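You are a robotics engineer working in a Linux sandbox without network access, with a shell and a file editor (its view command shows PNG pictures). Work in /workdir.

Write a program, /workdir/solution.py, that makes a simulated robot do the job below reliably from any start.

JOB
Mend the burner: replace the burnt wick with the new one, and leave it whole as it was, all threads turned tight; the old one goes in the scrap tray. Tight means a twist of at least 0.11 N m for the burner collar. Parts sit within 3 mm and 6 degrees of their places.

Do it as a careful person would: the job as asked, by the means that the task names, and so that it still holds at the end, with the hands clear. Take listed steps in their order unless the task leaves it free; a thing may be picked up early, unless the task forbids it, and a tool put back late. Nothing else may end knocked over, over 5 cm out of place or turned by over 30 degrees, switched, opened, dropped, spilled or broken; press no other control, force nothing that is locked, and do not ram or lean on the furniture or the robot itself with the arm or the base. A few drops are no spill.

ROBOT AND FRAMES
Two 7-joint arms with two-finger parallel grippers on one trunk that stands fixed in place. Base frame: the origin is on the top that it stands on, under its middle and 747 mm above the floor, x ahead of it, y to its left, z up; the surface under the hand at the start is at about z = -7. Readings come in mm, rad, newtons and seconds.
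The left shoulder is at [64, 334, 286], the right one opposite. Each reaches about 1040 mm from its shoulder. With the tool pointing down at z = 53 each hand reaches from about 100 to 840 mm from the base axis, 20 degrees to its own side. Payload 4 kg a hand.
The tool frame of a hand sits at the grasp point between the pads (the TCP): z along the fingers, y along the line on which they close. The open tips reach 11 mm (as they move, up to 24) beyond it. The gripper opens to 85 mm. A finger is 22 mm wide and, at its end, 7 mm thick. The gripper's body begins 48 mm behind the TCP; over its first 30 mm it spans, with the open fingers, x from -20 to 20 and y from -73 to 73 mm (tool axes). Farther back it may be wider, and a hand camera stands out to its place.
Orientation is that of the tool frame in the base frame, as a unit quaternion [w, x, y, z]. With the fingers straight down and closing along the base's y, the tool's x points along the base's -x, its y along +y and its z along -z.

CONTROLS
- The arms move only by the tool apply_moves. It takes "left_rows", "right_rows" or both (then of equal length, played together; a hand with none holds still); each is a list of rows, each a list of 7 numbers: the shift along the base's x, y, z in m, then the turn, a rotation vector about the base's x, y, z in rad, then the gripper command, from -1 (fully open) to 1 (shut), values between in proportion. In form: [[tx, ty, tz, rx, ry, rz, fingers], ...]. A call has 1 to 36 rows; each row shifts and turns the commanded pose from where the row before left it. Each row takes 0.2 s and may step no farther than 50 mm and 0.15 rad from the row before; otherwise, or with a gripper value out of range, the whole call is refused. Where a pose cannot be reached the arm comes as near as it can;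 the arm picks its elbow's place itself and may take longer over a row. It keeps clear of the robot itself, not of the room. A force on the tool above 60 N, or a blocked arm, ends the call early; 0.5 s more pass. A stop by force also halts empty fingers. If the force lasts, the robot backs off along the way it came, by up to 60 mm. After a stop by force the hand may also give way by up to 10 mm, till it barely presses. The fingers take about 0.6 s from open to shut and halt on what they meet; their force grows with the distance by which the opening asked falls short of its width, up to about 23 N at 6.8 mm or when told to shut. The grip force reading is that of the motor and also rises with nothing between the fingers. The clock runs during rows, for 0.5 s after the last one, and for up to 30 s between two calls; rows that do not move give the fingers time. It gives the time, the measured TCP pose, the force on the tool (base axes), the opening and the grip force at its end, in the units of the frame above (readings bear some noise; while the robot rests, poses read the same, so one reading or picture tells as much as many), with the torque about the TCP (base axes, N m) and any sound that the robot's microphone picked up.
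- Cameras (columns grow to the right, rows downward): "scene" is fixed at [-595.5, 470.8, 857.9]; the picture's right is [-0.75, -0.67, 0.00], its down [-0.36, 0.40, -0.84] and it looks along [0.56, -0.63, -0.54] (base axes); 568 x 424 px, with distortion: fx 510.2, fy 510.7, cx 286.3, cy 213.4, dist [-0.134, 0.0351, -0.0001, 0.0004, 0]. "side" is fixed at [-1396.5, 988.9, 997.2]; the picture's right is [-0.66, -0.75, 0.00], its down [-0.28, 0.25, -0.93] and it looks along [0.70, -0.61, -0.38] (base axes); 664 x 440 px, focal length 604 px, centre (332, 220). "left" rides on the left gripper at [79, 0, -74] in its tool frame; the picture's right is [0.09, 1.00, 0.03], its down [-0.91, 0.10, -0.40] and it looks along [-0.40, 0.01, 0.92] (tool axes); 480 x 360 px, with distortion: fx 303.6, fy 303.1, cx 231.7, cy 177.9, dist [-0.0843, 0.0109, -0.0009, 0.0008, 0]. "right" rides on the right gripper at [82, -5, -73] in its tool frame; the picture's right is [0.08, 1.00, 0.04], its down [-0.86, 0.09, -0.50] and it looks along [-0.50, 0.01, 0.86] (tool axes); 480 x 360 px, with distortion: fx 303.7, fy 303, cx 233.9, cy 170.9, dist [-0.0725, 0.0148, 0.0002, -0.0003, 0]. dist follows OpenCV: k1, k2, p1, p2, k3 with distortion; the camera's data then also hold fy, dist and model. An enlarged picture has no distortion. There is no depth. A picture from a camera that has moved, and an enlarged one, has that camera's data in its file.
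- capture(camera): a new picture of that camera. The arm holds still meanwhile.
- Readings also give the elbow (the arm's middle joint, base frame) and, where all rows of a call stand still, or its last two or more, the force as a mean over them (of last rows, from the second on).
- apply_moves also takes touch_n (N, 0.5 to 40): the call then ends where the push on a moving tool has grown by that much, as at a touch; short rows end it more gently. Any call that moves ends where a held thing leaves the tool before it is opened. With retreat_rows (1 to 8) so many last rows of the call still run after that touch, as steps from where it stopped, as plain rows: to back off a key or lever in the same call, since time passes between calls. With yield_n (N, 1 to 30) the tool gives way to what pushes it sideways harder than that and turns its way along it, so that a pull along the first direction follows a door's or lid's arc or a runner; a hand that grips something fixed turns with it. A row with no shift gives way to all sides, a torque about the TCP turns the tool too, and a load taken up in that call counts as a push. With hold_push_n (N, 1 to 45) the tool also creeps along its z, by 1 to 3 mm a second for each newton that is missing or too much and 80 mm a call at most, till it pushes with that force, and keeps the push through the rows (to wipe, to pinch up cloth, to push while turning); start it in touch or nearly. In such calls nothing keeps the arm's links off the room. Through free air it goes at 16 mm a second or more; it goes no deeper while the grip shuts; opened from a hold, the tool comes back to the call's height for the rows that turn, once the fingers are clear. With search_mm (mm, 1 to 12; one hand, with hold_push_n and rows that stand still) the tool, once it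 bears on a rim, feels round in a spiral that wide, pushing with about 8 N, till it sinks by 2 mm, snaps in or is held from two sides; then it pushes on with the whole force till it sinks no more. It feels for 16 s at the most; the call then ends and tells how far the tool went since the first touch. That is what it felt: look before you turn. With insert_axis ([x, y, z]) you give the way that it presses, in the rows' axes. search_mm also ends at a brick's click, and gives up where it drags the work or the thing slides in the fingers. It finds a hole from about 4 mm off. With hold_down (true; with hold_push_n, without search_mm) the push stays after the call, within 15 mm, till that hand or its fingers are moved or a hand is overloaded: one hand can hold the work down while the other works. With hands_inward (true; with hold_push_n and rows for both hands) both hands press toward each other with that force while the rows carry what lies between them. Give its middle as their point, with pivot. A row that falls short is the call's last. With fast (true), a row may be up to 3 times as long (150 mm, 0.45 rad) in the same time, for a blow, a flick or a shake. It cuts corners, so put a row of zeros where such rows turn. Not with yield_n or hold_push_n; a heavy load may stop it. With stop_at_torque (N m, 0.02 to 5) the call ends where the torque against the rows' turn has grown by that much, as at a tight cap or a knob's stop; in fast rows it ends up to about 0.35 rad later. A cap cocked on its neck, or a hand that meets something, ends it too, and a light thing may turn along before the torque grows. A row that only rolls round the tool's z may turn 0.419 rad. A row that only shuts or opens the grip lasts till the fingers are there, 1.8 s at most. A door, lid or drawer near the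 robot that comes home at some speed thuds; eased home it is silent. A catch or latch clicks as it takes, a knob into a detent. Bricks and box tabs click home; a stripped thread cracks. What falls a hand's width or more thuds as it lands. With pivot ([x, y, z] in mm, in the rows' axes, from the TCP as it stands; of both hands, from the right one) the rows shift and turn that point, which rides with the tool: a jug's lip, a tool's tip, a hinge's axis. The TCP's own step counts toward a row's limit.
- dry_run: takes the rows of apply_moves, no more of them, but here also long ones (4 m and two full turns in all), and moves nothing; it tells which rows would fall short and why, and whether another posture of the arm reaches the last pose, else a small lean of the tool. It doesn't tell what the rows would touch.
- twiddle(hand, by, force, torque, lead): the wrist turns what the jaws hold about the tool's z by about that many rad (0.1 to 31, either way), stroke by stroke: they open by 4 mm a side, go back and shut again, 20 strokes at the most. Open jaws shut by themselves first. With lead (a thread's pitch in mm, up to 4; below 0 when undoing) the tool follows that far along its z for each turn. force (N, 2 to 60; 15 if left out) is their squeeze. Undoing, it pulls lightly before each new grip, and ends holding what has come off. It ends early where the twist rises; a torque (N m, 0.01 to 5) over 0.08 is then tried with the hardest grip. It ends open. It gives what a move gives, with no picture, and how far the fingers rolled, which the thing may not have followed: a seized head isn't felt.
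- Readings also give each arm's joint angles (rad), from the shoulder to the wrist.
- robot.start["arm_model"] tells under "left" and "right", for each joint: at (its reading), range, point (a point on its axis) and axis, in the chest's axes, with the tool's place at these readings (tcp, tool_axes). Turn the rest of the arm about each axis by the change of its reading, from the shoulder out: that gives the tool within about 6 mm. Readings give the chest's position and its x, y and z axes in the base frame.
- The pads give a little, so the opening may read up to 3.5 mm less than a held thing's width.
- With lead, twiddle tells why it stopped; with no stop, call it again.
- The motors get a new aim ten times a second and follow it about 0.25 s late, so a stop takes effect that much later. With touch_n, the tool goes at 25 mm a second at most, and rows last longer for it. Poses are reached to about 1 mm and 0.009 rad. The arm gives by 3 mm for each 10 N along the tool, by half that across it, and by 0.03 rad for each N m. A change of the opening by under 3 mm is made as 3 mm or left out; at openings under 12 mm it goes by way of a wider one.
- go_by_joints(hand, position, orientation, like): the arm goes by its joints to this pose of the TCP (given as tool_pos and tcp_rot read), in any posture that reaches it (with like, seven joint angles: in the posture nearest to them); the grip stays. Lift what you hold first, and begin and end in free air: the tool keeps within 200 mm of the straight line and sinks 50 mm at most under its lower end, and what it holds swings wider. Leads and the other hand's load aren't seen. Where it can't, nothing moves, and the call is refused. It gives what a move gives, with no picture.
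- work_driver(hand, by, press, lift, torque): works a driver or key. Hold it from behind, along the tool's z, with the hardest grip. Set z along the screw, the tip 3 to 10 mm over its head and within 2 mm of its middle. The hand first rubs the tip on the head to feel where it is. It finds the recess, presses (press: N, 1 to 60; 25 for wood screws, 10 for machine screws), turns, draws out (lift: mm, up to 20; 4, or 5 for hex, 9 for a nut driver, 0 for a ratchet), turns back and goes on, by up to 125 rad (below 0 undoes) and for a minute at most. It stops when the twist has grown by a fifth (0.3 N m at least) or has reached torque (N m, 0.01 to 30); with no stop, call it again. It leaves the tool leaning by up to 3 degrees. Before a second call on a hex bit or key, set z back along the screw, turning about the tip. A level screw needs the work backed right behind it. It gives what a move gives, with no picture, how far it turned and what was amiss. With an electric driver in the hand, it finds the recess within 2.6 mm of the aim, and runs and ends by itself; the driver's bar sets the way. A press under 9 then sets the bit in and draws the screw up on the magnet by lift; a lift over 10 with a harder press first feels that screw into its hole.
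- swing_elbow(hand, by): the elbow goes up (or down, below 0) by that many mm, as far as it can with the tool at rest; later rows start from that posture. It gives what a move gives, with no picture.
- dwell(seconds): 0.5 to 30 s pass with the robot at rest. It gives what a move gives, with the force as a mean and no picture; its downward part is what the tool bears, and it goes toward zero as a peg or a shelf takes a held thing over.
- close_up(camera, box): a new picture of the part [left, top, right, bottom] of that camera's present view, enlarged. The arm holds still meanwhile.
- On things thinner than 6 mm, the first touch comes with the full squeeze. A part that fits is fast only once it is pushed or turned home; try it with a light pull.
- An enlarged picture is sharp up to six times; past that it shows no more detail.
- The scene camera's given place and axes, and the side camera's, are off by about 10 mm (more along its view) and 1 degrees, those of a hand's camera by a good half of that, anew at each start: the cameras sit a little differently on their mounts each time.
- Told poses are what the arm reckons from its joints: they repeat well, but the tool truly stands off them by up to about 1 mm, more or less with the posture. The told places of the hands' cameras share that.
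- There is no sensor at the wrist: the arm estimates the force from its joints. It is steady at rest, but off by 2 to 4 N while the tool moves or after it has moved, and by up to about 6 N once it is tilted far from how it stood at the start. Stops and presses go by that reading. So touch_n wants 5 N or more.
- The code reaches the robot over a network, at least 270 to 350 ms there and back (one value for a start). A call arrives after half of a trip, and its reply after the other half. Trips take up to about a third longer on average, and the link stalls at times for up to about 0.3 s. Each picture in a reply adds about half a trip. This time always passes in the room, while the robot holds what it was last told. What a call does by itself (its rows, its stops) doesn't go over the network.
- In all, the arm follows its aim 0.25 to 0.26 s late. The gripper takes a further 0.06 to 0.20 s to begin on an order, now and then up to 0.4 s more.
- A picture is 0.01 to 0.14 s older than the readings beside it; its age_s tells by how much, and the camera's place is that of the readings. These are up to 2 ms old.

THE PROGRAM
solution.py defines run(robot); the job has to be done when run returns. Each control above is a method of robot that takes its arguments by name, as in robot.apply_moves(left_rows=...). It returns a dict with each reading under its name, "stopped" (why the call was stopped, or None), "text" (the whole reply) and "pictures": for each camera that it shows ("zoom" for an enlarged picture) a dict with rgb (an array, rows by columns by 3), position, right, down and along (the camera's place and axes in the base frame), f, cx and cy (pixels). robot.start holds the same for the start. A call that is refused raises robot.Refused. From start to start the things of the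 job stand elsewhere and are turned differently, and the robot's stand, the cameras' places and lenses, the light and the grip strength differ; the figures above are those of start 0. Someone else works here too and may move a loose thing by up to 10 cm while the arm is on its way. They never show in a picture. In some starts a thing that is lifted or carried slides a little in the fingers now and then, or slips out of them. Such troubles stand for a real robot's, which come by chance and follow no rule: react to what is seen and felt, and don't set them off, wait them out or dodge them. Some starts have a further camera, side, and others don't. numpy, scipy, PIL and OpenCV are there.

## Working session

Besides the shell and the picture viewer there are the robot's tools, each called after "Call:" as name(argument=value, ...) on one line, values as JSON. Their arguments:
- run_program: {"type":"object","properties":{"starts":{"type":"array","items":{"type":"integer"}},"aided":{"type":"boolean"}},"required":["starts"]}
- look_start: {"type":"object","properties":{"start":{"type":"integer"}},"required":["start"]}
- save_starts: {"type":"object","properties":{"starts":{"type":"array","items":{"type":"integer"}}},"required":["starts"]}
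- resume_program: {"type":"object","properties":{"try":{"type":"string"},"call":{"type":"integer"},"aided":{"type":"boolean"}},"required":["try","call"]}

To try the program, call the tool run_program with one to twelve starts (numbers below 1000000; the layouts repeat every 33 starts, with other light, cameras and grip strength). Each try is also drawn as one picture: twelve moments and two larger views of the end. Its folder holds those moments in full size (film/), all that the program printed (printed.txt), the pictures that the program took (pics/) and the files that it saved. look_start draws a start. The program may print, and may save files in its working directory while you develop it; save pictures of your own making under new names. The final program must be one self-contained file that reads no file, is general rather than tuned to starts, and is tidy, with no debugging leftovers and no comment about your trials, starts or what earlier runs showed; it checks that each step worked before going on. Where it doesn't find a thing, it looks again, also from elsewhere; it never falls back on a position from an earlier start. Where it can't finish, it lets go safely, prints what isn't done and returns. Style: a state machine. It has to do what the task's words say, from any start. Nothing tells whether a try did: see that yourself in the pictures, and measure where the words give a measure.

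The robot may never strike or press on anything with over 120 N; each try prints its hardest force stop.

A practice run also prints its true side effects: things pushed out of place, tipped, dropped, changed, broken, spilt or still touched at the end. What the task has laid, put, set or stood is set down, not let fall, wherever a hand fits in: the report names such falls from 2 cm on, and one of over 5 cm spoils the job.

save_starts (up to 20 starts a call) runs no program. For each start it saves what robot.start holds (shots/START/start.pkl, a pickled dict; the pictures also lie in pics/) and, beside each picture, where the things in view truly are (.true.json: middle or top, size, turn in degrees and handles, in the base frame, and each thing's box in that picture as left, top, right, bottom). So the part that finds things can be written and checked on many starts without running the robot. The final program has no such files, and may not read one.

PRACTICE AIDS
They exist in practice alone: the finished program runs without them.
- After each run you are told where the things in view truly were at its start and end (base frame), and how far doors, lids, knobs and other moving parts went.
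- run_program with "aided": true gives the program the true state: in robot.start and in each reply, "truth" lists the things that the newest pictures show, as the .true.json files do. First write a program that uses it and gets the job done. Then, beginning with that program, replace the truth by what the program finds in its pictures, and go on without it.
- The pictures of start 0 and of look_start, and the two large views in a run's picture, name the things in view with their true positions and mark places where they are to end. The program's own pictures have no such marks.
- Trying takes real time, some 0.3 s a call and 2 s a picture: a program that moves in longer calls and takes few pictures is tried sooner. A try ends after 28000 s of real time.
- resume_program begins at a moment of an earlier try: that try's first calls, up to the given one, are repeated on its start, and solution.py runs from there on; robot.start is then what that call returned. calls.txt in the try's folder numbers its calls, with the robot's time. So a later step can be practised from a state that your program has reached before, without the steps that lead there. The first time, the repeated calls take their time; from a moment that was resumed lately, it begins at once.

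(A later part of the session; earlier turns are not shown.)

```bash
cd /workdir && wc -l dev/src/* && cat dev/flip.py && cat dev/drop2.py
```

```text
    83 dev/src/a_head.py
   104 dev/src/b_chain.py
    51 dev/src/c_room.py
   243 dev/src/d_arm.py
   153 dev/src/e_view.py
   271 dev/src/f_solid.py
   467 dev/src/g_bench.py
   350 dev/src/h_hands.py
   430 dev/src/i_job.py
  2152 total


# ================= dev only: leave the guard and the collar lying or on their heads, to practise righting them
class FlipJob(Job):
    done=False
    def put_new_wick_in(s):
        nxt=super().put_new_wick_in()
        if not s.done:
            s.done=True;rng=np.random.default_rng(int(1000*s.arm.first_view.f))
            for name in('collar','guard'):
                try:
                    s.upside_down.add(name);s.fetch(name);s.set_aside();s.upside_down.discard(name)
                    if rng.random()<.6:
                        s.note(s.things[name].moved(0,rot_z(np.pi)));te=s.tell_ends
                        s.tell_ends=lambda n:(te(n),s.note(s.things[n].moved(0,rot_z(np.pi))))
                        try: s.fetch(name);s.set_aside()
                        finally: del s.tell_ends
                except Setback as e: trace('SETBACK','HARNESS',name+' '+str(e)[:80])
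                s.upside_down.clear();trace('DROP',name,'flip');s.recover(False)
        return nxt
def _inner_run(robot): FlipJob(robot).run()


# ================= dev only: lose the load at moments like those of the real slips, to practise the recovery
class Dropper:
    def __init__(s, rec):
        s.rec=rec;s.Refused=rec.Refused;s.start=rec.start;s.job=None;s.left=3;s.last=None;s.mode=None;s.busy=False
        s.rng=np.random.default_rng(int(abs(sum(rec.start['right_tool_pos'])*10)+1000*rec.start['pictures']['left']['f']))
    def drop(s):
        j=s.job;m=j.arm;s.left-=1;s.last=j.handled;s.mode=None
        trace('DROP',j.handled,j.in_hand().middle-j.burner.origin)
        o=m.opening;m.grip(j.width+6);m.opening=o;s.rec.dwell(seconds=0.6);s.busy=False
        r=dict(s.rec.apply_moves(**{m.name+'_rows':[[0]*6+[float(1-2*o/85)]]}));r['stopped']='dev drop';return r
    def __getattr__(s, name):
        f=getattr(s.rec,name)
        def call(**k):
            j=s.job
            if s.busy or not(j and j.held and s.left and j.handled!='jar'): return f(**k)
            m=j.arm;rows=k.get(m.name+'_rows')
            if rows and traceback.extract_stack()[-4].name=='take' and len(rows)>4 and rows[0][2]>0:
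                s.mode=s.rng.choice(['lift','hop'],p=[.5,.5]) if j.handled!=s.last and s.rng.random()<0.4 else None
                if s.mode=='lift':
                    s.busy=True;m.shift(sum(r[2] for r in rows)*1000*s.rng.uniform(.35,1)*UP,step=4);return s.drop()
            if name=='go_by_joints' and s.mode=='hop':
                s.busy=True;q=m.q+(np.array(k['like'])-m.q)*min(s.rng.uniform(.1,1.3),1);m.travel(q);return s.drop()
            return f(**k)
        return call
def _inner_run(robot):
    d=Dropper(robot);d.job=Job(d);d.job.run()
```

```bash
cd /workdir && cat dev/src/i_job*
```

```text
# ---------------------------------------------------------------- the job

class Job(Hands):
    """The state machine. Each state is a method that does its step, checks it and gives the next state."""

    TRIES = 7
    THREAD = 17.9

    def __init__(self, robot):
        super().__init__(robot)
        self.visits = collections.Counter()
        self.fitter = self.arm
        self.place, self.drawn = np.zeros(3), np.zeros(3)
        self.first_azimuth = None

    def run(self):
        state, visits, trouble = self.make_room, self.visits, None
        while state:
            if visits[state] == self.TRIES:
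                self.give_up(state, trouble or "it had to be done over too often")
                return
            for arm in self.arms:
                arm.whim = np.clip(visits[state] - 1, 0, 3)
            visits[state] += 1
            try:
                if trouble:
                    self.recover(cramped=isinstance(trouble, OutOfReach) and visits[state] > 2)
                trace("state", self, state.__name__)
                state, trouble = state(), None
            except (Setback, self.arm.robot.Refused) as setback:
                trace("SETBACK", state.__name__, str(setback)[:90])
                trouble = setback
        print("The burner is mended and the burnt wick lies in the scrap tray.")

    # ---- states

    def make_room(self):
        for arm in self.arms:
            arm.grip(85)
            with contextlib.suppress(OutOfReach):
                arm.move(np.r_[arm.aim[:2], max(arm.aim[2], 390)])
        self.arms[1].park()
        return self.look_round

    def look_round(self):
        self.survey()
        return self.measure

    def measure(self):
        self.work_with(min(self.arms, key=lambda arm: abs(apart(arm.chain.foot, self.burner.origin) - 470)))
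        self.place = self.burner.origin
        self.locate_tray()
        self.locate("new wick")
        self.look_about()
        self.look_for_room()
        return self.choose_arm

    def choose_arm(self):
        self.get_at_burner(5.5)
        self.work_with(self.arm_for_tray())
        return self.lay_new_wick_ready

    def lay_new_wick_ready(self):
        self.work_with(self.fitter)
        if not self.plan_grasp(self.fitter, "new wick", SLEEVE):
            self.bring_within_reach("new wick", self.fitter, SLEEVE)
        return self.take_cap_off

    def take_cap_off(self):
        self.remove("cap")
        return self.take_guard_off

    def take_guard_off(self):
        self.remove("guard")
        return self.see_how_jar_stands

    def see_how_jar_stands(self):
        self.work_with(self.fitter)
        self.first_azimuth = self.jar_azimuth()
        return self.unscrew_collar

    def unscrew_collar(self):
        self.work_with(self.fitter)
        self.spin_collar(self.THREAD)
        return self.take_collar_off

    def take_collar_off(self):
        """A collar that is still tight needs more twist. One that has caught higher up is turned in, then out again."""
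        try:
            self.remove("collar")
        except Stuck:
            if self.collar_is_down():
                self.press_collar(28, 1.5)
            else:
                self.spin_collar(-2.3)
            self.spin_collar(9.3)
            raise
        return self.scrap_old_wick

    def scrap_old_wick(self):
        """A wick that has fallen into the tray is laid down anew, if the hand can get at it."""
        if self.visits[self.scrap_old_wick] < 4 or not self.is_scrapped():
            self.scrap()
        return self.put_new_wick_in

    def put_new_wick_in(self):
        self.install("new wick")
        return self.put_collar_on

    def put_collar_on(self):
        self.install("collar")
        return self.run_collar_down

    def run_collar_down(self):
        if "collar" not in self.burner.parts:
            return self.put_collar_on
        self.work_with(self.fitter)
        for angle in (-self.THREAD, -4.5, -7):
            self.spin_collar(angle)
            if self.collar_is_down():
                return self.tighten_collar
        self.spin_collar(self.THREAD)
        self.remove("collar")
        return self.put_collar_on

    def tighten_collar(self):
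        """Under this push the table holds the jar against twice the twist asked, so the collar is tight once the jar
        turns along."""
        self.work_with(self.fitter)
        azimuths = [self.jar_azimuth()]
        for force in (23, 23, 23, 23, 26, 29, 29):
            if apart(self.burner.origin, self.place) > 15:
                self.turn_burner(0, self.place)
            self.press_collar(force, -1.5)
            azimuths = [azimuth for azimuth in (*azimuths, self.jar_azimuth()) if azimuth is not None]
            if azimuths and wrap(azimuths[0] - azimuths[-1]) > 0.3:
                break
        else:
            print("The collar is turned down hard, but the jar was not seen to turn with it.")
        return self.turn_burner_back

    def turn_burner_back(self):
        self.work_with(self.fitter)
        self.turn_burner(0 if self.first_azimuth is None else wrap(self.first_azimuth - self.label), self.place)
        return self.put_guard_on

    def put_guard_on(self):
        self.install("guard")
        return self.put_cap_on

    def put_cap_on(self):
        self.install("cap")
        return self.put_burner_back

    def put_burner_back(self):
        if norm(self.drawn) > 5:
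            self.slide_burner(-self.drawn)
        return self.check_work

    def check_work(self):
        self.locate_tray()
        self.locate("old wick")
        if not self.is_scrapped():
            self.scrap()
        self.locate("jar")
        self.find_again("guard")
        self.find_again("cap")
        return self.clear_hands if self.is_mended() and norm(self.drawn) <= 5 else self.put_guard_on

    def clear_hands(self):
        self.arm.park()

    # ---- steps that states share

    def work_with(self, arm):
        self.use(arm)
        if not arm.calibrated:
            arm.grip(85)
            self.calibrate()

    def is_mended(self):
        return {"new wick", "collar", "guard", "cap"} <= set(self.burner.parts)

    def jar_azimuth(self):
        """How the jar is turned, not counting the turns given to the whole burner to bring its label into view."""
        if not self.find_label(0.75):
            self.turn_burner(-2.3, self.place)
            if not self.find_label(0.75) and not self.find_label(0.4):
                return None
        return self.label - self.turned

    def get_at_burner(self, limit):
        """Settle which arm works on the burner. If it costs both more than the limit, slide it to a roomier place."""
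        plans = [(plan[0], arm) for arm in self.arms if (plan := self.plan_strokes(arm, self.burner, 1))]
        trace("arms", [(round(cost, 1), arm.name) for cost, arm in plans])
        cost, self.fitter = min(plans + [(np.inf, self.fitter)], key=lambda plan: plan[0] - 1.5 * plan[1].calibrated)
        if cost > limit and (places := list(self.roomier_places(cost - 1))):
            _, self.fitter, shift = min(places, key=lambda place: place[0])
            self.slide_burner(shift)
        elif not plans:
            raise OutOfReach("neither arm can get at the burner")

    def roomier_places(self, limit):
        """Costs, arms and shifts of the burner, the shorter shifts first, till one gives ample room."""
        for distance, azimuth, arm in itertools.product((25, 40, 60, 85, 115), AZIMUTHS, self.arms):
            shift, beyond = distance * heading(azimuth), self.burner.origin + max(distance, 85) * heading(azimuth)
            if 280 < apart(self.burner.origin + shift, arm.chain.foot) < 690 and (apart(self.bare, beyond) < 6).any():
                plan = self.plan_strokes(arm, self.burner.moved(shift), 1)
                if plan and plan[0] < limit and self.plan_grasp(arm, "jar", GRIPS["jar"], [4 * UP, shift + 4 * UP]):
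                    yield plan[0] + distance / 40, arm, shift
                    if plan[0] < 1.7 + distance / 40:
                        return

    def slide_burner(self, shift):
        self.work_with(self.fitter)
        self.seize("jar", GRIPS["jar"], [4 * UP, shift + 4 * UP])
        goal = self.in_hand().moved(shift)
        self.arm.shift(4 * UP, step=2)
        start = self.arm.aim
        try:
            if self.arm.shift(shift, step=3, touch_n=8):
                raise Setback("the burner met something")
        finally:
            moved = (self.arm.aim - start) * [1, 1, 0]
            self.place, self.drawn = self.place + moved, self.drawn + moved
        self.set_down(goal)

    def collar_is_down(self):
        self.follow("jar")
        collar = self.look_for_on_burner("collar")
        if "collar" not in self.burner.parts:
            raise Setback("the collar does not sit on the jar's neck")
        return collar.origin[2] < self.room.table + 1

    def remove(self, name):
        if self.part(name).lowest > self.room.table + 20:
            self.work_with(self.fitter)
            self.take(name, GRIPS[name])
            self.set_aside()

    def fetch(self, name, arm=None):
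        """Pick a part up so that it can be stood and laid. If it lies badly for that, move it first."""
        arm, grip = arm or self.fitter, GRIPS[name]
        if not self.part(name).upright or name in self.upside_down:
            grip = grip._replace(pitches=SLEEVE.pitches)
        self.work_with(arm)
        try:
            self.take(name, grip)
        except OutOfReach:
            if name not in self.things:
                raise
            self.come_clear()
            self.bring_within_reach(name, arm, grip)
            self.work_with(arm)
            self.take(name, grip)

    def plan_grasp(self, arm, name, grip, onward=(80 * UP,)):
        return arm.choose(*self.grasps(self.things[name], grip, onward)[1:], self.open_shape(grip), [name])

    def any_grip(self, name):
        """Put an arm to work that can at least move the part, and give the grip for it."""
        solid = self.things[name]
        pitches = (0, 0.35, -0.35, 0.7, -0.7) if solid.upright else ACROSS + SLEEVE.pitches
        grips = [GRIPS[name]._replace(pitches=pitches)]
        if solid.is_wick:
            grips += [Grip(32.0, 7.0, ACROSS), Grip(12.0, 7.0, ACROSS)]
        grips += [grip._replace(play=7.0) for grip in grips]
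        if solid.is_wick:
            grips.insert(1, Grip(79.0, 12.5, (*ACROSS[:2], *ACROSS[8:12], -0.85, -0.6), 20.0, SLANTS))
        for arm in sorted(self.arms, key=lambda arm: max(abs(apart(arm.chain.foot, solid.middle) - 470), 230)):
            self.work_with(arm)
            self.locate(name)
            self.use(arm)
            plans = [(plan[2] + k, grip) for k, grip in enumerate(grips) if (plan := self.plan_grasp(arm, name, grip))]
            if plans:
                return min(plans)[1]
        raise OutOfReach("neither arm can get at the %s" % name)

    def bring_within_reach(self, name, arm, grip):
        first_grip = self.any_grip(name)
        lying, shape = not self.things[name].upright, self.open_shape(grip)
        goals, routes, costs = [], [], []
        for (place, cost), azimuth in itertools.product(self.free_spots({arm, self.arm}, 40), AZIMUTHS[::2]):
            goals.append(self.resting([name], place, azimuth, lying))
            routes.append(self.grasps(goals[-1], grip, [80 * UP])[1][0])
            costs.append(cost)
        good = []
        while len(good) < 8 and (choice := arm.choose(routes, costs, shape, [name])):
            good.append((goals.pop(choice[0]), choice[2]))
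            del routes[choice[0]], costs[choice[0]]
        if not good:
            raise OutOfReach("there is no better place for the %s" % name)
        self.take(name, first_grip)
        good = [(goal.moved(0, rot_z(turn)), cost) for goal, cost in good for turn in ([0] if lying else AZIMUTHS[::2])]
        self.set_down(self.carry(*zip(*good), 80))

    def ways_to_lie_in_tray(self):
        """Goals for the old wick, with costs. Its foot lies near the rim, which leaves room for the hand."""
        goals, tray = [], self.tray
        for azimuth in AZIMUTHS:
            places = tray.middle + np.arange(16)[:, None] * heading(azimuth)
            inside = tray.depth(places + 43 * self.scale * heading(azimuth)) > 12
            goals.append(self.resting(["old wick"], places[max(inside.sum() - 1, 0)], azimuth, lying=True))
        return goals, 1.5 * np.abs(np.sin(AZIMUTHS - tray.azimuth))

    def arm_for_tray(self):
        goals, costs = self.ways_to_lie_in_tray()
        routes = [self.grasps(goal, SLEEVE, [60 * UP])[1][0] for goal in goals]
        for arm in sorted(self.arms, key=lambda arm: arm is not self.fitter):
            if arm.choose(routes, costs, self.open_shape(SLEEVE), ["old wick"]):
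                return arm
        return self.fitter

    def is_scrapped(self):
        wick = self.part("old wick")
        return not wick.upright and self.tray.depth(np.array([wick.at(wick.foot), wick.at(wick.top)])).min() > 0

    def scrap(self):
        arm = self.arm_for_tray()
        if self.part("old wick").upright and arm is not self.fitter:
            self.fetch("old wick")
            self.set_aside(self.arms)
        self.fetch("old wick", arm)
        self.lay_in_tray()

    def lay_in_tray(self):
        goal = self.carry(*self.ways_to_lie_in_tray(), 45)
        self.check_tray_under(goal)
        self.set_down(goal)
        self.locate_tray()
        if not self.is_scrapped():
            raise Setback("the old wick does not lie in the tray")

    def check_tray_under(self, wick):
        view = self.arm.look()
        points = wick.place(np.array([[0, side, z] for side in (-22, -14, 14, 22) for z in range(12, 99, 5)]))
        points = points[view.sees(points, [self.in_hand()])]
        red = view.sample(view.tint("red", 1), points) > self.tray.table_red + 0.11
        trace("red", red.sum(), len(points))
        if red.sum() < 0.85 * max(len(points), 20):
            raise Setback("the tray is not under the old wick")

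    def install(self, name):
        if name in self.upside_down:
            self.fetch(name)
            self.set_aside()
            self.tell_ends(name)
        if name not in self.burner.parts:
            self.fetch(name)
            self.fit_on()
            self.follow("jar")
            self.look_for_on_burner(name)
            if name not in self.burner.parts:
                raise Setback("the %s does not sit in its place" % name)

    # ---- setbacks

    def come_clear(self):
        """Lift the hand off the work, with the part if it still has one."""
        arm = self.arm
        if self.held and (self.handled == "jar" or abs(arm.gap - self.width) > 4):
            if self.handled == "jar":
                arm.shift(-6 * UP, step=1, touch_n=5)
            self.lose_hold()
        if self.held:
            arm.shift(self.rise_for(self.in_hand()) * UP, step=5)
        elif self.handled and arm.aim[2] < self.room.table + 150:
            self.draw_back()
        if not self.held:
            arm.grip(85)

    def recover(self, cramped):
        """Get the hand free, and find the things again that the failed step had to do with."""
        self.come_clear()
        if not self.tray or "jar" not in self.things:
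            return
        name = self.handled if self.handled != "jar" else None
        rest, before = self.burner.without(name).parts, self.burner.origin
        self.locate("jar", *({rest, (*rest, name)} - {self.burner.parts} if name and not self.held else ()))
        if apart(self.burner.origin, before) > 15:
            self.place = self.burner.origin
        if not any(arm.calibrated for arm in self.arms):
            return
        if name and not self.held:
            self.find_again(name)
        if name == "old wick":
            self.locate_tray()
        self.look_about()
        self.look_for_room()
        self.free_hand()
        if not self.is_mended():
            self.get_at_burner(2.8 if cramped else 5.5)

    def find_again(self, name):
        if apart(self.part(name).middle, self.burner.origin) < 45:
            first_side = self.go_over_burner(AZIMUTHS)
            view = self.look_at_seat(name)
            self.go_over_burner(first_side + AZIMUTHS[4:-3])
            if self.look_for_on_burner(name, view):
                return
        self.locate(name)

    def go_over_burner(self, azimuths):
        self.work_with(self.fitter)
        options = list(itertools.product(azimuths, (-0.3, 0, -0.6, 0.3, 0.6)))
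        routes = [[(self.burner.at(90) - 90 * tool_down(*option)[:, 2], tool_down(*option))] for option in options]
        return options[self.arm.begin(routes, [5 * abs(pitch + 0.2) for _, pitch in options])][0]

    def free_hand(self):
        if self.held:
            self.set_aside()

    def let_go(self):
        """Lower what the hand still holds, right where it is."""
        if self.held:
            self.arm.touch_down(self.arm.aim + (self.room.table - self.in_hand().lowest) * UP, 5)
            self.lose_hold()
            self.draw_back()

    def give_up(self, state, why):
        for step in (self.come_clear, self.free_hand, self.let_go, self.clear_hands):
            with contextlib.suppress(Setback, self.arm.robot.Refused):
                step()
        print("Not done: %s, and all that follows (%s)." % (state.__name__.replace("_", " "), why))


def run(robot):
    Job(robot).run()
```

```bash
cd /workdir && cat dev/src/h_hands.py
```

```text
# ---------------------------------------------------------------- handling the parts

# How far down a part the finger tips may go, how wide it is there, the tool's pitches against its axis (best first),
# by how much the open fingers are wider than the part, and how the tool may be rolled and skewed if the part lies.
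Grip = collections.namedtuple("Grip", "height width pitches play slants", defaults=[20.0, ((0, 0),)])
SLEEVE = Grip(74.0, 12.5, (-0.72, -0.6, -0.85, -0.48, -1.0))
GRIPS = {"jar": Grip(20.0, 59.2, (1.05, 1.2, 0.9)), "old wick": SLEEVE, "new wick": SLEEVE,
         "collar": Grip(66.0, 33.0, (0,)), "guard": Grip(76.0, 50.0, (0,)), "cap": Grip(106.0, 13.3, (0,))}
ACROSS = tuple(side * pitch for pitch in (1.45, 1.57, 1.3, 1.7, 1.15, 1.83, 1.96, 2.1) for side in (-1, 1))
SLANTS = tuple(itertools.product((0, -0.15, 0.15, -0.3, 0.3), (0, -0.3, 0.3, -0.6, 0.6)))
NUDGES = [np.zeros(3)] + [1.2 * heading(a) for a in AZIMUTHS[::4]] + [2.4 * heading(a) for a in AZIMUTHS[1::2]]


def hover(pos, tool):
    """The pose from which the hand comes to a grasp, and to which it draws back."""
    return pos - 45 * tool[:, 2] + 8 * UP, tool


class Hands(Bench):
    """Taking, carrying, fitting and screwing. What the hand holds is kept as a solid in the tool frame."""

    def __init__(self, robot):
        super().__init__(robot)
        self.held = None
        self.handled, self.grip = None, None
        self.turned = 0.0

    def holder(self, name):
        """The name of the thing that this part belongs to at present."""
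        return "jar" if name in self.burner.parts else name

    def part(self, name):
        return self.things[name] if name in self.things else self.burner.made_of(name)

    @property
    def width(self):
        return self.grip.width * self.scale

    def open_shape(self, grip):
        return np.vstack([HAND, finger_beads(grip.width * self.scale + grip.play)])

    def rise_for(self, solid):
        """How far a part has to rise to pass over the burner."""
        return max(self.burner.at(70 if solid.is_wick else 98)[2] + 14 - solid.lowest, 5)

    # ---- taking

    @staticmethod
    def skewed(solid, grip, skew):
        """The solid as it lies once the closing fingers have turned it their way."""
        return solid.moved(0, rot_z(skew), solid.at(grip.height + 11))

    def overhang(self, grip, tool):
        """How far the open finger tips' lowest corner lies under their middle."""
        return np.abs(tool[2, :2]) @ [11, (grip.width * self.scale + grip.play) / 2 + 7]

    def grasp(self, solid, grip, azimuth=0.0, pitch=0.0, skew=0.0):
        """The tool's pose for a grasp; azimuth and pitch are meant in the solid's own frame."""
        solid = self.skewed(solid, grip, skew)
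        tool, depth = solid.frame @ tool_down(azimuth, pitch), 5 if solid.upright else 9
        sine, cosine = abs(np.sin(pitch)), np.cos(pitch)
        higher = 11 * sine if cosine > 0 else (11 - depth * cosine) / sine
        tip = solid.at(grip.height) + solid.frame @ (higher * UP + np.sign(pitch) * depth * heading(azimuth))
        tip[2] = max(tip[2], self.floor(tip) + 1.5 + self.overhang(grip, tool))
        return tip - tip_reach(grip.width * self.scale) * tool[:, 2], tool

    def grasps(self, solid, grip, onward):
        """The angles, routes and costs of the ways to grasp a solid and then shift it onward."""
        if solid.upright:
            options = itertools.product(AZIMUTHS, grip.pitches, [0])
        else:
            options = [(np.pi * (pitch > 0) + roll, pitch, skew)
                       for pitch in grip.pitches for roll, skew in grip.slants]
        ways = []
        for azimuth, pitch, skew in options:
            pos, tool = self.grasp(solid, grip, azimuth, pitch, skew)
            if (solid.at(grip.height + 11) - pos) @ tool[:, 2] < 24 - 15 * abs(tool[2, 1]):
                route = [hover(pos, tool), (pos, tool)] + [(pos + shift, tool) for shift in onward]
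                cost = 2.5 * grip.pitches.index(pitch) / len(grip.pitches) + 3 * abs(skew) + 8 * abs(tool[2, 1])
                ways.append(((azimuth, pitch, skew), route, cost))
        return tuple(zip(*ways))

    def seize(self, name, grip, onward):
        """Close the fingers on a part, in a posture from which the arm can make the onward shifts."""
        self.handled, self.grip = name, grip
        arm, width, over_jar = self.arm, self.width, apart(self.part(name).middle, self.burner.origin) < 25
        options, routes, costs = self.grasps(self.part(name), grip, onward)
        arm.grip(width + grip.play)
        azimuth, pitch, skew = options[arm.begin(routes, costs, ignore=[name, "jar"] if over_jar else [name])]
        self.follow(self.holder(name))
        solid = self.part(name)
        pos, tool = self.grasp(solid, grip, azimuth, pitch, skew)
        arm.move(*hover(pos, tool))
        tip = pos + tip_reach(arm.gap) * tool[:, 2]
        spare = np.inf if solid.upright else tip[2] - self.overhang(grip, tool) - self.floor(tip)
        if arm.move(pos + 8 * UP, step=4, touch_n=7) or spare >= 10 and arm.move(pos, step=2, touch_n=7):
            raise Setback("the fingers met something on their way to the %s" % name)
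        if spare < 10:
            if not arm.move(pos - 18 * UP, step=1, touch_n=5):
                raise Setback("the table was not felt beside the %s" % name)
            trace("felt", arm.pos - pos, arm.force)
            arm.shift(spare * UP)
        arm.grip(width - 9 if width > 22 else 0)
        trace("grip", name, arm.gap - width)
        if abs(arm.gap - width) > 3.5:
            raise Setback("the fingers did not get the %s" % name)
        solid = self.skewed(solid, grip, skew)
        if solid.is_wick or not solid.upright:
            solid = solid.moved(0, rot(solid.axis * (azimuth - np.pi * (pitch > 0))))
        self.hold(solid)
        if self.holder(name) != name:
            self.note(self.burner.without(name))
        self.forget(name)

    def take(self, name, grip):
        """Pick a part up. If it is on the burner, make sure that the jar does not come along."""
        arm, fitted, rise = self.arm, self.holder(name) != name, self.rise_for(self.part(name))
        self.seize(name, grip, [rise * UP])
        start = arm.aim
        if fitted:
            arm.move(start + 7 * UP, step=2)
            if self.jar_is_lifted(7):
                arm.move(start - 3 * UP, step=1, touch_n=5)
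                self.leave_on_burner()
                raise Stuck("the %s does not come off the jar" % name)
        arm.move(start + rise * UP, step=4)
        self.check_held()

    def jar_is_lifted(self, height):
        view = self.arm.look_closely(self.burner, 8)
        standing, lifted = (fit(self.burner.moved(up * UP), [view], freedom(0.2 * LEVEL), (1.5, 1, 0.7),
                                [self.in_hand()])[1] for up in (0, height))
        trace("lifted?", "%.2f %.2f" % (standing, lifted))
        return lifted > standing + 0.05

    # ---- carrying

    def hold(self, solid):
        arm = self.arm
        self.held = Solid(solid.parts, (solid.origin - arm.pos) @ arm.tool, solid.scale, arm.tool.T @ solid.frame)
        arm.load = self.held.spheres()

    def in_hand(self):
        arm, held = self.arm, self.held
        return Solid(held.parts, arm.pos + arm.tool @ held.origin, held.scale, arm.tool @ held.frame)

    def check_held(self):
        """See how the part sits in the fingers; it may have slid or turned between them."""
        arm, guess = self.arm, self.in_hand()
        view = arm.look_closely(guess, 8)
        x, y, z = arm.tool.T
        shapes = [guess.moved(0, rot(turn * y), arm.pos + 16 * z) for turn in np.linspace(-0.4, 0.4, 11)]
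        free = freedom([2 * x, 0.5 * y, 2 * z], [0.04 * y])
        solid, support = fit(guess, [view], free)
        for shape in search(view, shapes, 14, 4, np.array([x, z])):
            rival = fit(shape, [view], free)
            if rival[1] > support + 0.05:
                solid, support = rival
        trace("held", view, solid, support, (solid.middle - guess.middle) @ arm.tool, rotvec(solid.frame @ guess.frame.T) @ y, guess)
        if support < (0.32 if guess.is_wick else 0.45):
            raise Setback("the %s does not sit in the fingers as it should" % guess.parts[0])
        self.hold(solid)

    def pose_for(self, goal):
        """The tool's pose that brings the held part to the goal."""
        tool = goal.frame @ self.held.frame.T
        return goal.origin - tool @ self.held.origin, tool

    def carry(self, goals, costs, rise, ignore=()):
        """Bring the held part so high over the best of the goals, and give that goal."""
        arm, poses = self.arm, [self.pose_for(goal) for goal in goals]
        routes = [[(pos + rise * UP, tool), (pos + 4 * UP, tool), hover(pos, tool)] for pos, tool in poses]
        costs = [cost + 0.5 * norm(rotvec(tool @ arm.tool.T)) for cost, (_, tool) in zip(costs, poses)]
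        goal = goals[arm.begin(routes, costs, self.open_shape(self.grip), ignore)]
        self.check_held()
        pos, tool = self.pose_for(goal)
        arm.move(pos + rise * UP, tool)
        return goal

    # ---- putting down

    def lose_hold(self):
        self.note(self.in_hand())
        self.held, self.arm.load = None, np.zeros((0, 4))

    def draw_back(self):
        arm = self.arm
        arm.grip(self.width + self.grip.play)
        arm.shift(4 * UP)
        arm.move(hover(arm.aim, arm.aim_tool)[0], step=12)

    def leave_on_burner(self):
        self.lose_hold()
        self.forget(self.handled)
        self.note(self.burner.made_of(*self.burner.parts, self.handled))
        self.draw_back()

    def set_down(self, goal):
        """Lower the held part till it bears on what is under the goal, let go of it and see that it stays."""
        arm, pos = self.arm, self.pose_for(goal)[0]
        near = np.r_[pos[:2], min(pos[2] + 10, arm.aim[2])]
        if arm.move(near, step=4, touch_n=7):
            arm.shift(3 * UP)
        if not arm.touch_down(pos, 14):
            raise Setback("nothing was felt under the %s" % self.handled)
        trace("down", goal.parts, arm.pos - pos, arm.force)
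        if arm.pos[2] > pos[2] + 14:
            raise Setback("something lies where the %s was to go" % self.handled)
        self.lose_hold()
        self.note(goal)
        self.draw_back()
        self.follow(self.handled)

    def set_aside(self, arms=None):
        """Stand the held part on a free spot that these arms reach; lay it if it is a wick or upside down."""
        lying = self.held.is_wick or self.handled in self.upside_down
        options = list(itertools.product(self.free_spots(arms or [self.arm], 40 if lying else 25), AZIMUTHS[::2]))
        if not options:
            raise Setback("there is no free spot for the %s" % self.handled)
        goals = [self.resting([self.handled], place, azimuth, lying) for (place, _), azimuth in options]
        self.set_down(self.carry(goals, [cost for (_, cost), _ in options], self.rise_for(goals[0])))

    def fit_on(self):
        """Put the held part in its place on the burner. Where it stops short, feel round for the way in."""
        arm, name, thread = self.arm, self.handled, 3.5 * (self.handled == "collar")
        goals = [Solid([name], self.burner.origin, self.scale, rot_z(azimuth)) for azimuth in AZIMUTHS]
        not_as_it_was = (AZIMUTHS > 0) & (name in ("guard", "cap"))
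        goal = self.carry(goals, 2.0 * not_as_it_was, self.rise_for(goals[0]), ignore=["jar"])
        goal = goal.moved(self.burner_offset() / 2)
        pos = self.pose_for(goal)[0]
        for nudge in NUDGES:
            arm.move(np.r_[(pos + nudge)[:2], arm.aim[2]])
            arm.touch_down(pos + nudge + thread * UP, 5 + thread)
            trace("fit", name, nudge, arm.pos - pos, arm.force)
            if arm.pos[2] < pos[2] + thread + 3.5:
                self.leave_on_burner()
                return
            arm.shift(4 * UP)
            self.check_held()
            pos = self.pose_for(goal)[0]
        raise Setback("the %s would not go into its place" % name)

    def burner_offset(self):
        """How far from its noted place the burner seems to stand, seen past the held part."""
        view = self.arm.look_closely(self.burner, 8)
        seen, support = fit(self.burner, [view], freedom(3 * LEVEL), others=[self.in_hand()], in_view=0.1)
        trace("examine", view, seen, support)
        if support < 0.33 or apart(seen.middle, self.burner.middle) > 4:
            raise Setback("the burner is not where it was")
        return seen.middle - self.burner.middle

    def look_at_seat(self, name):
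        return self.arm.look_closely(self.burner.made_of(name).moved(8 * UP), 14)

    def look_for_on_burner(self, name, *earlier_views):
        """See from above the burner whether the part is on it. It belongs to it only if it sits in its place."""
        rest = self.burner.without(name)
        solid = self.on_burner(name, [*earlier_views, self.look_at_seat(name)])
        off = solid and solid.middle - rest.made_of(name).middle
        if solid and norm(off[:2]) < 6 and -2.5 < off[2] < (6 if name == "collar" else 2.5) and solid.axis[2] > 0.997:
            self.forget(name)
            self.note(rest.made_of(*rest.parts, name))
        else:
            self.note(rest)
            self.note(solid or self.things.get(name, rest.made_of(name)))
        return solid

    # ---- the collar's thread

    def plan_strokes(self, arm, burner, way):
        """The longest stroke on the collar that the arm has good room for, its first posture and pose; or None."""
        pos, plans = self.grasp(burner, GRIPS["collar"])[0], []
        for length in (4.7, 3.6, 2.4, 1.6, 1.0):
            routes = [[hover(pos, tool_down(a))] + [(pos, tool_down(a + way * length * k / 2)) for k in range(3)]
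                      + [hover(pos, tool_down(a + way * length))] for a in AZIMUTHS]
            choice = arm.choose(routes, np.zeros(len(routes)), self.open_shape(GRIPS["collar"]), ["jar"])
            if choice:
                plans.append((choice[2] + 4 / length, length, choice[1], routes[choice[0]][0]))
        return min(plans, key=lambda plan: plan[0], default=None)

    def strokes(self, angle):
        """Split a turn into strokes. For each, grip the collar anew by its sides and give the stroke's angle."""
        arm, self.handled, self.grip = self.arm, "collar", GRIPS["collar"]
        plan = self.plan_strokes(arm, self.burner, np.sign(angle))
        if plan is None:
            raise OutOfReach("the %s arm has no room to turn the collar" % arm.name)
        arm.grip(self.width + self.grip.play)
        arm.travel(*plan[2:])
        count = int(abs(angle) / plan[1]) + 1
        for stroke in range(count):
            if stroke:
                self.draw_back()
                arm.roll(-angle / count)
            self.follow("jar")
            pos = self.grasp(self.burner, self.grip)[0]
            arm.move(np.r_[pos[:2], arm.aim[2]])
            if arm.move(pos, step=4, touch_n=7):
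                raise Setback("the fingers met something on their way to the collar")
            arm.grip(0)
            if abs(arm.gap - self.width) > 3.5:
                raise Setback("the fingers did not get the collar")
            yield angle / count
            trace("stroke", arm)
        self.draw_back()

    def spin_collar(self, angle):
        """Turn the collar by its sides, pressing the jar on the table so that it stays."""
        arm, start = self.arm, 0.4 * (angle > 0)
        for stroke in self.strokes(angle):
            if start:
                arm.roll(start, wait=3, hold_push_n=12)
            arm.roll(stroke - start, wait=3, hold_push_n=6 if angle > 0 else 8)
            arm.roll(0, wait=4, hold_push_n=1)
            arm.aim, start = np.r_[arm.aim[:2], arm.pos[2]], 0

    def press_collar(self, force, angle):
        """Press the finger tips on the collar's top and turn; that gives more twist than a grip on its sides."""
        arm, gap, self.handled, self.grip = self.arm, 12.5 * self.scale + 4, "collar", GRIPS["collar"]
        top = self.burner.at(75) + tip_reach(gap) * UP
        arm.grip(gap + 12)
        arm.begin([[hover(top, tool_down(a)), (top, tool_down(a)), (top, tool_down(a + angle)),
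                    hover(top, tool_down(a + angle))] for a in AZIMUTHS], np.zeros(len(AZIMUTHS)), ignore=["jar"])
        self.follow("jar")
        top = self.burner.at(75) + tip_reach(gap) * UP
        arm.move(top + 8 * UP, step=8)
        arm.grip(gap)
        if not arm.move(top - 8 * UP, step=0.6, touch_n=5):
            raise Setback("the collar was not felt")
        trace("top", arm.pos[2] - top[2], arm.force)
        arm.roll(angle, wait=8, step=0.1, hold_push_n=force)
        trace("stroke", arm)
        arm.opening += 6
        arm.shift(15 * UP, step=2)
        arm.aim = np.r_[arm.aim[:2], arm.pos[2]]
        self.draw_back()

    def turn_burner(self, angle, place):
        """Lift the burner a little by its tight collar, turn it and stand it on the place."""
        arm = self.arm
        for stroke in self.strokes(angle):
            shift = (place - self.burner.origin) * [1, 1, 0]
            arm.shift(5 * UP, step=2)
            arm.roll(stroke)
            arm.shift(shift, step=3, touch_n=7)
            arm.shift(-12 * UP, step=1, touch_n=6)
            self.note(self.burner.moved(shift))
            self.label, self.turned = self.label + stroke, self.turned + stroke
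        self.follow("jar")
```

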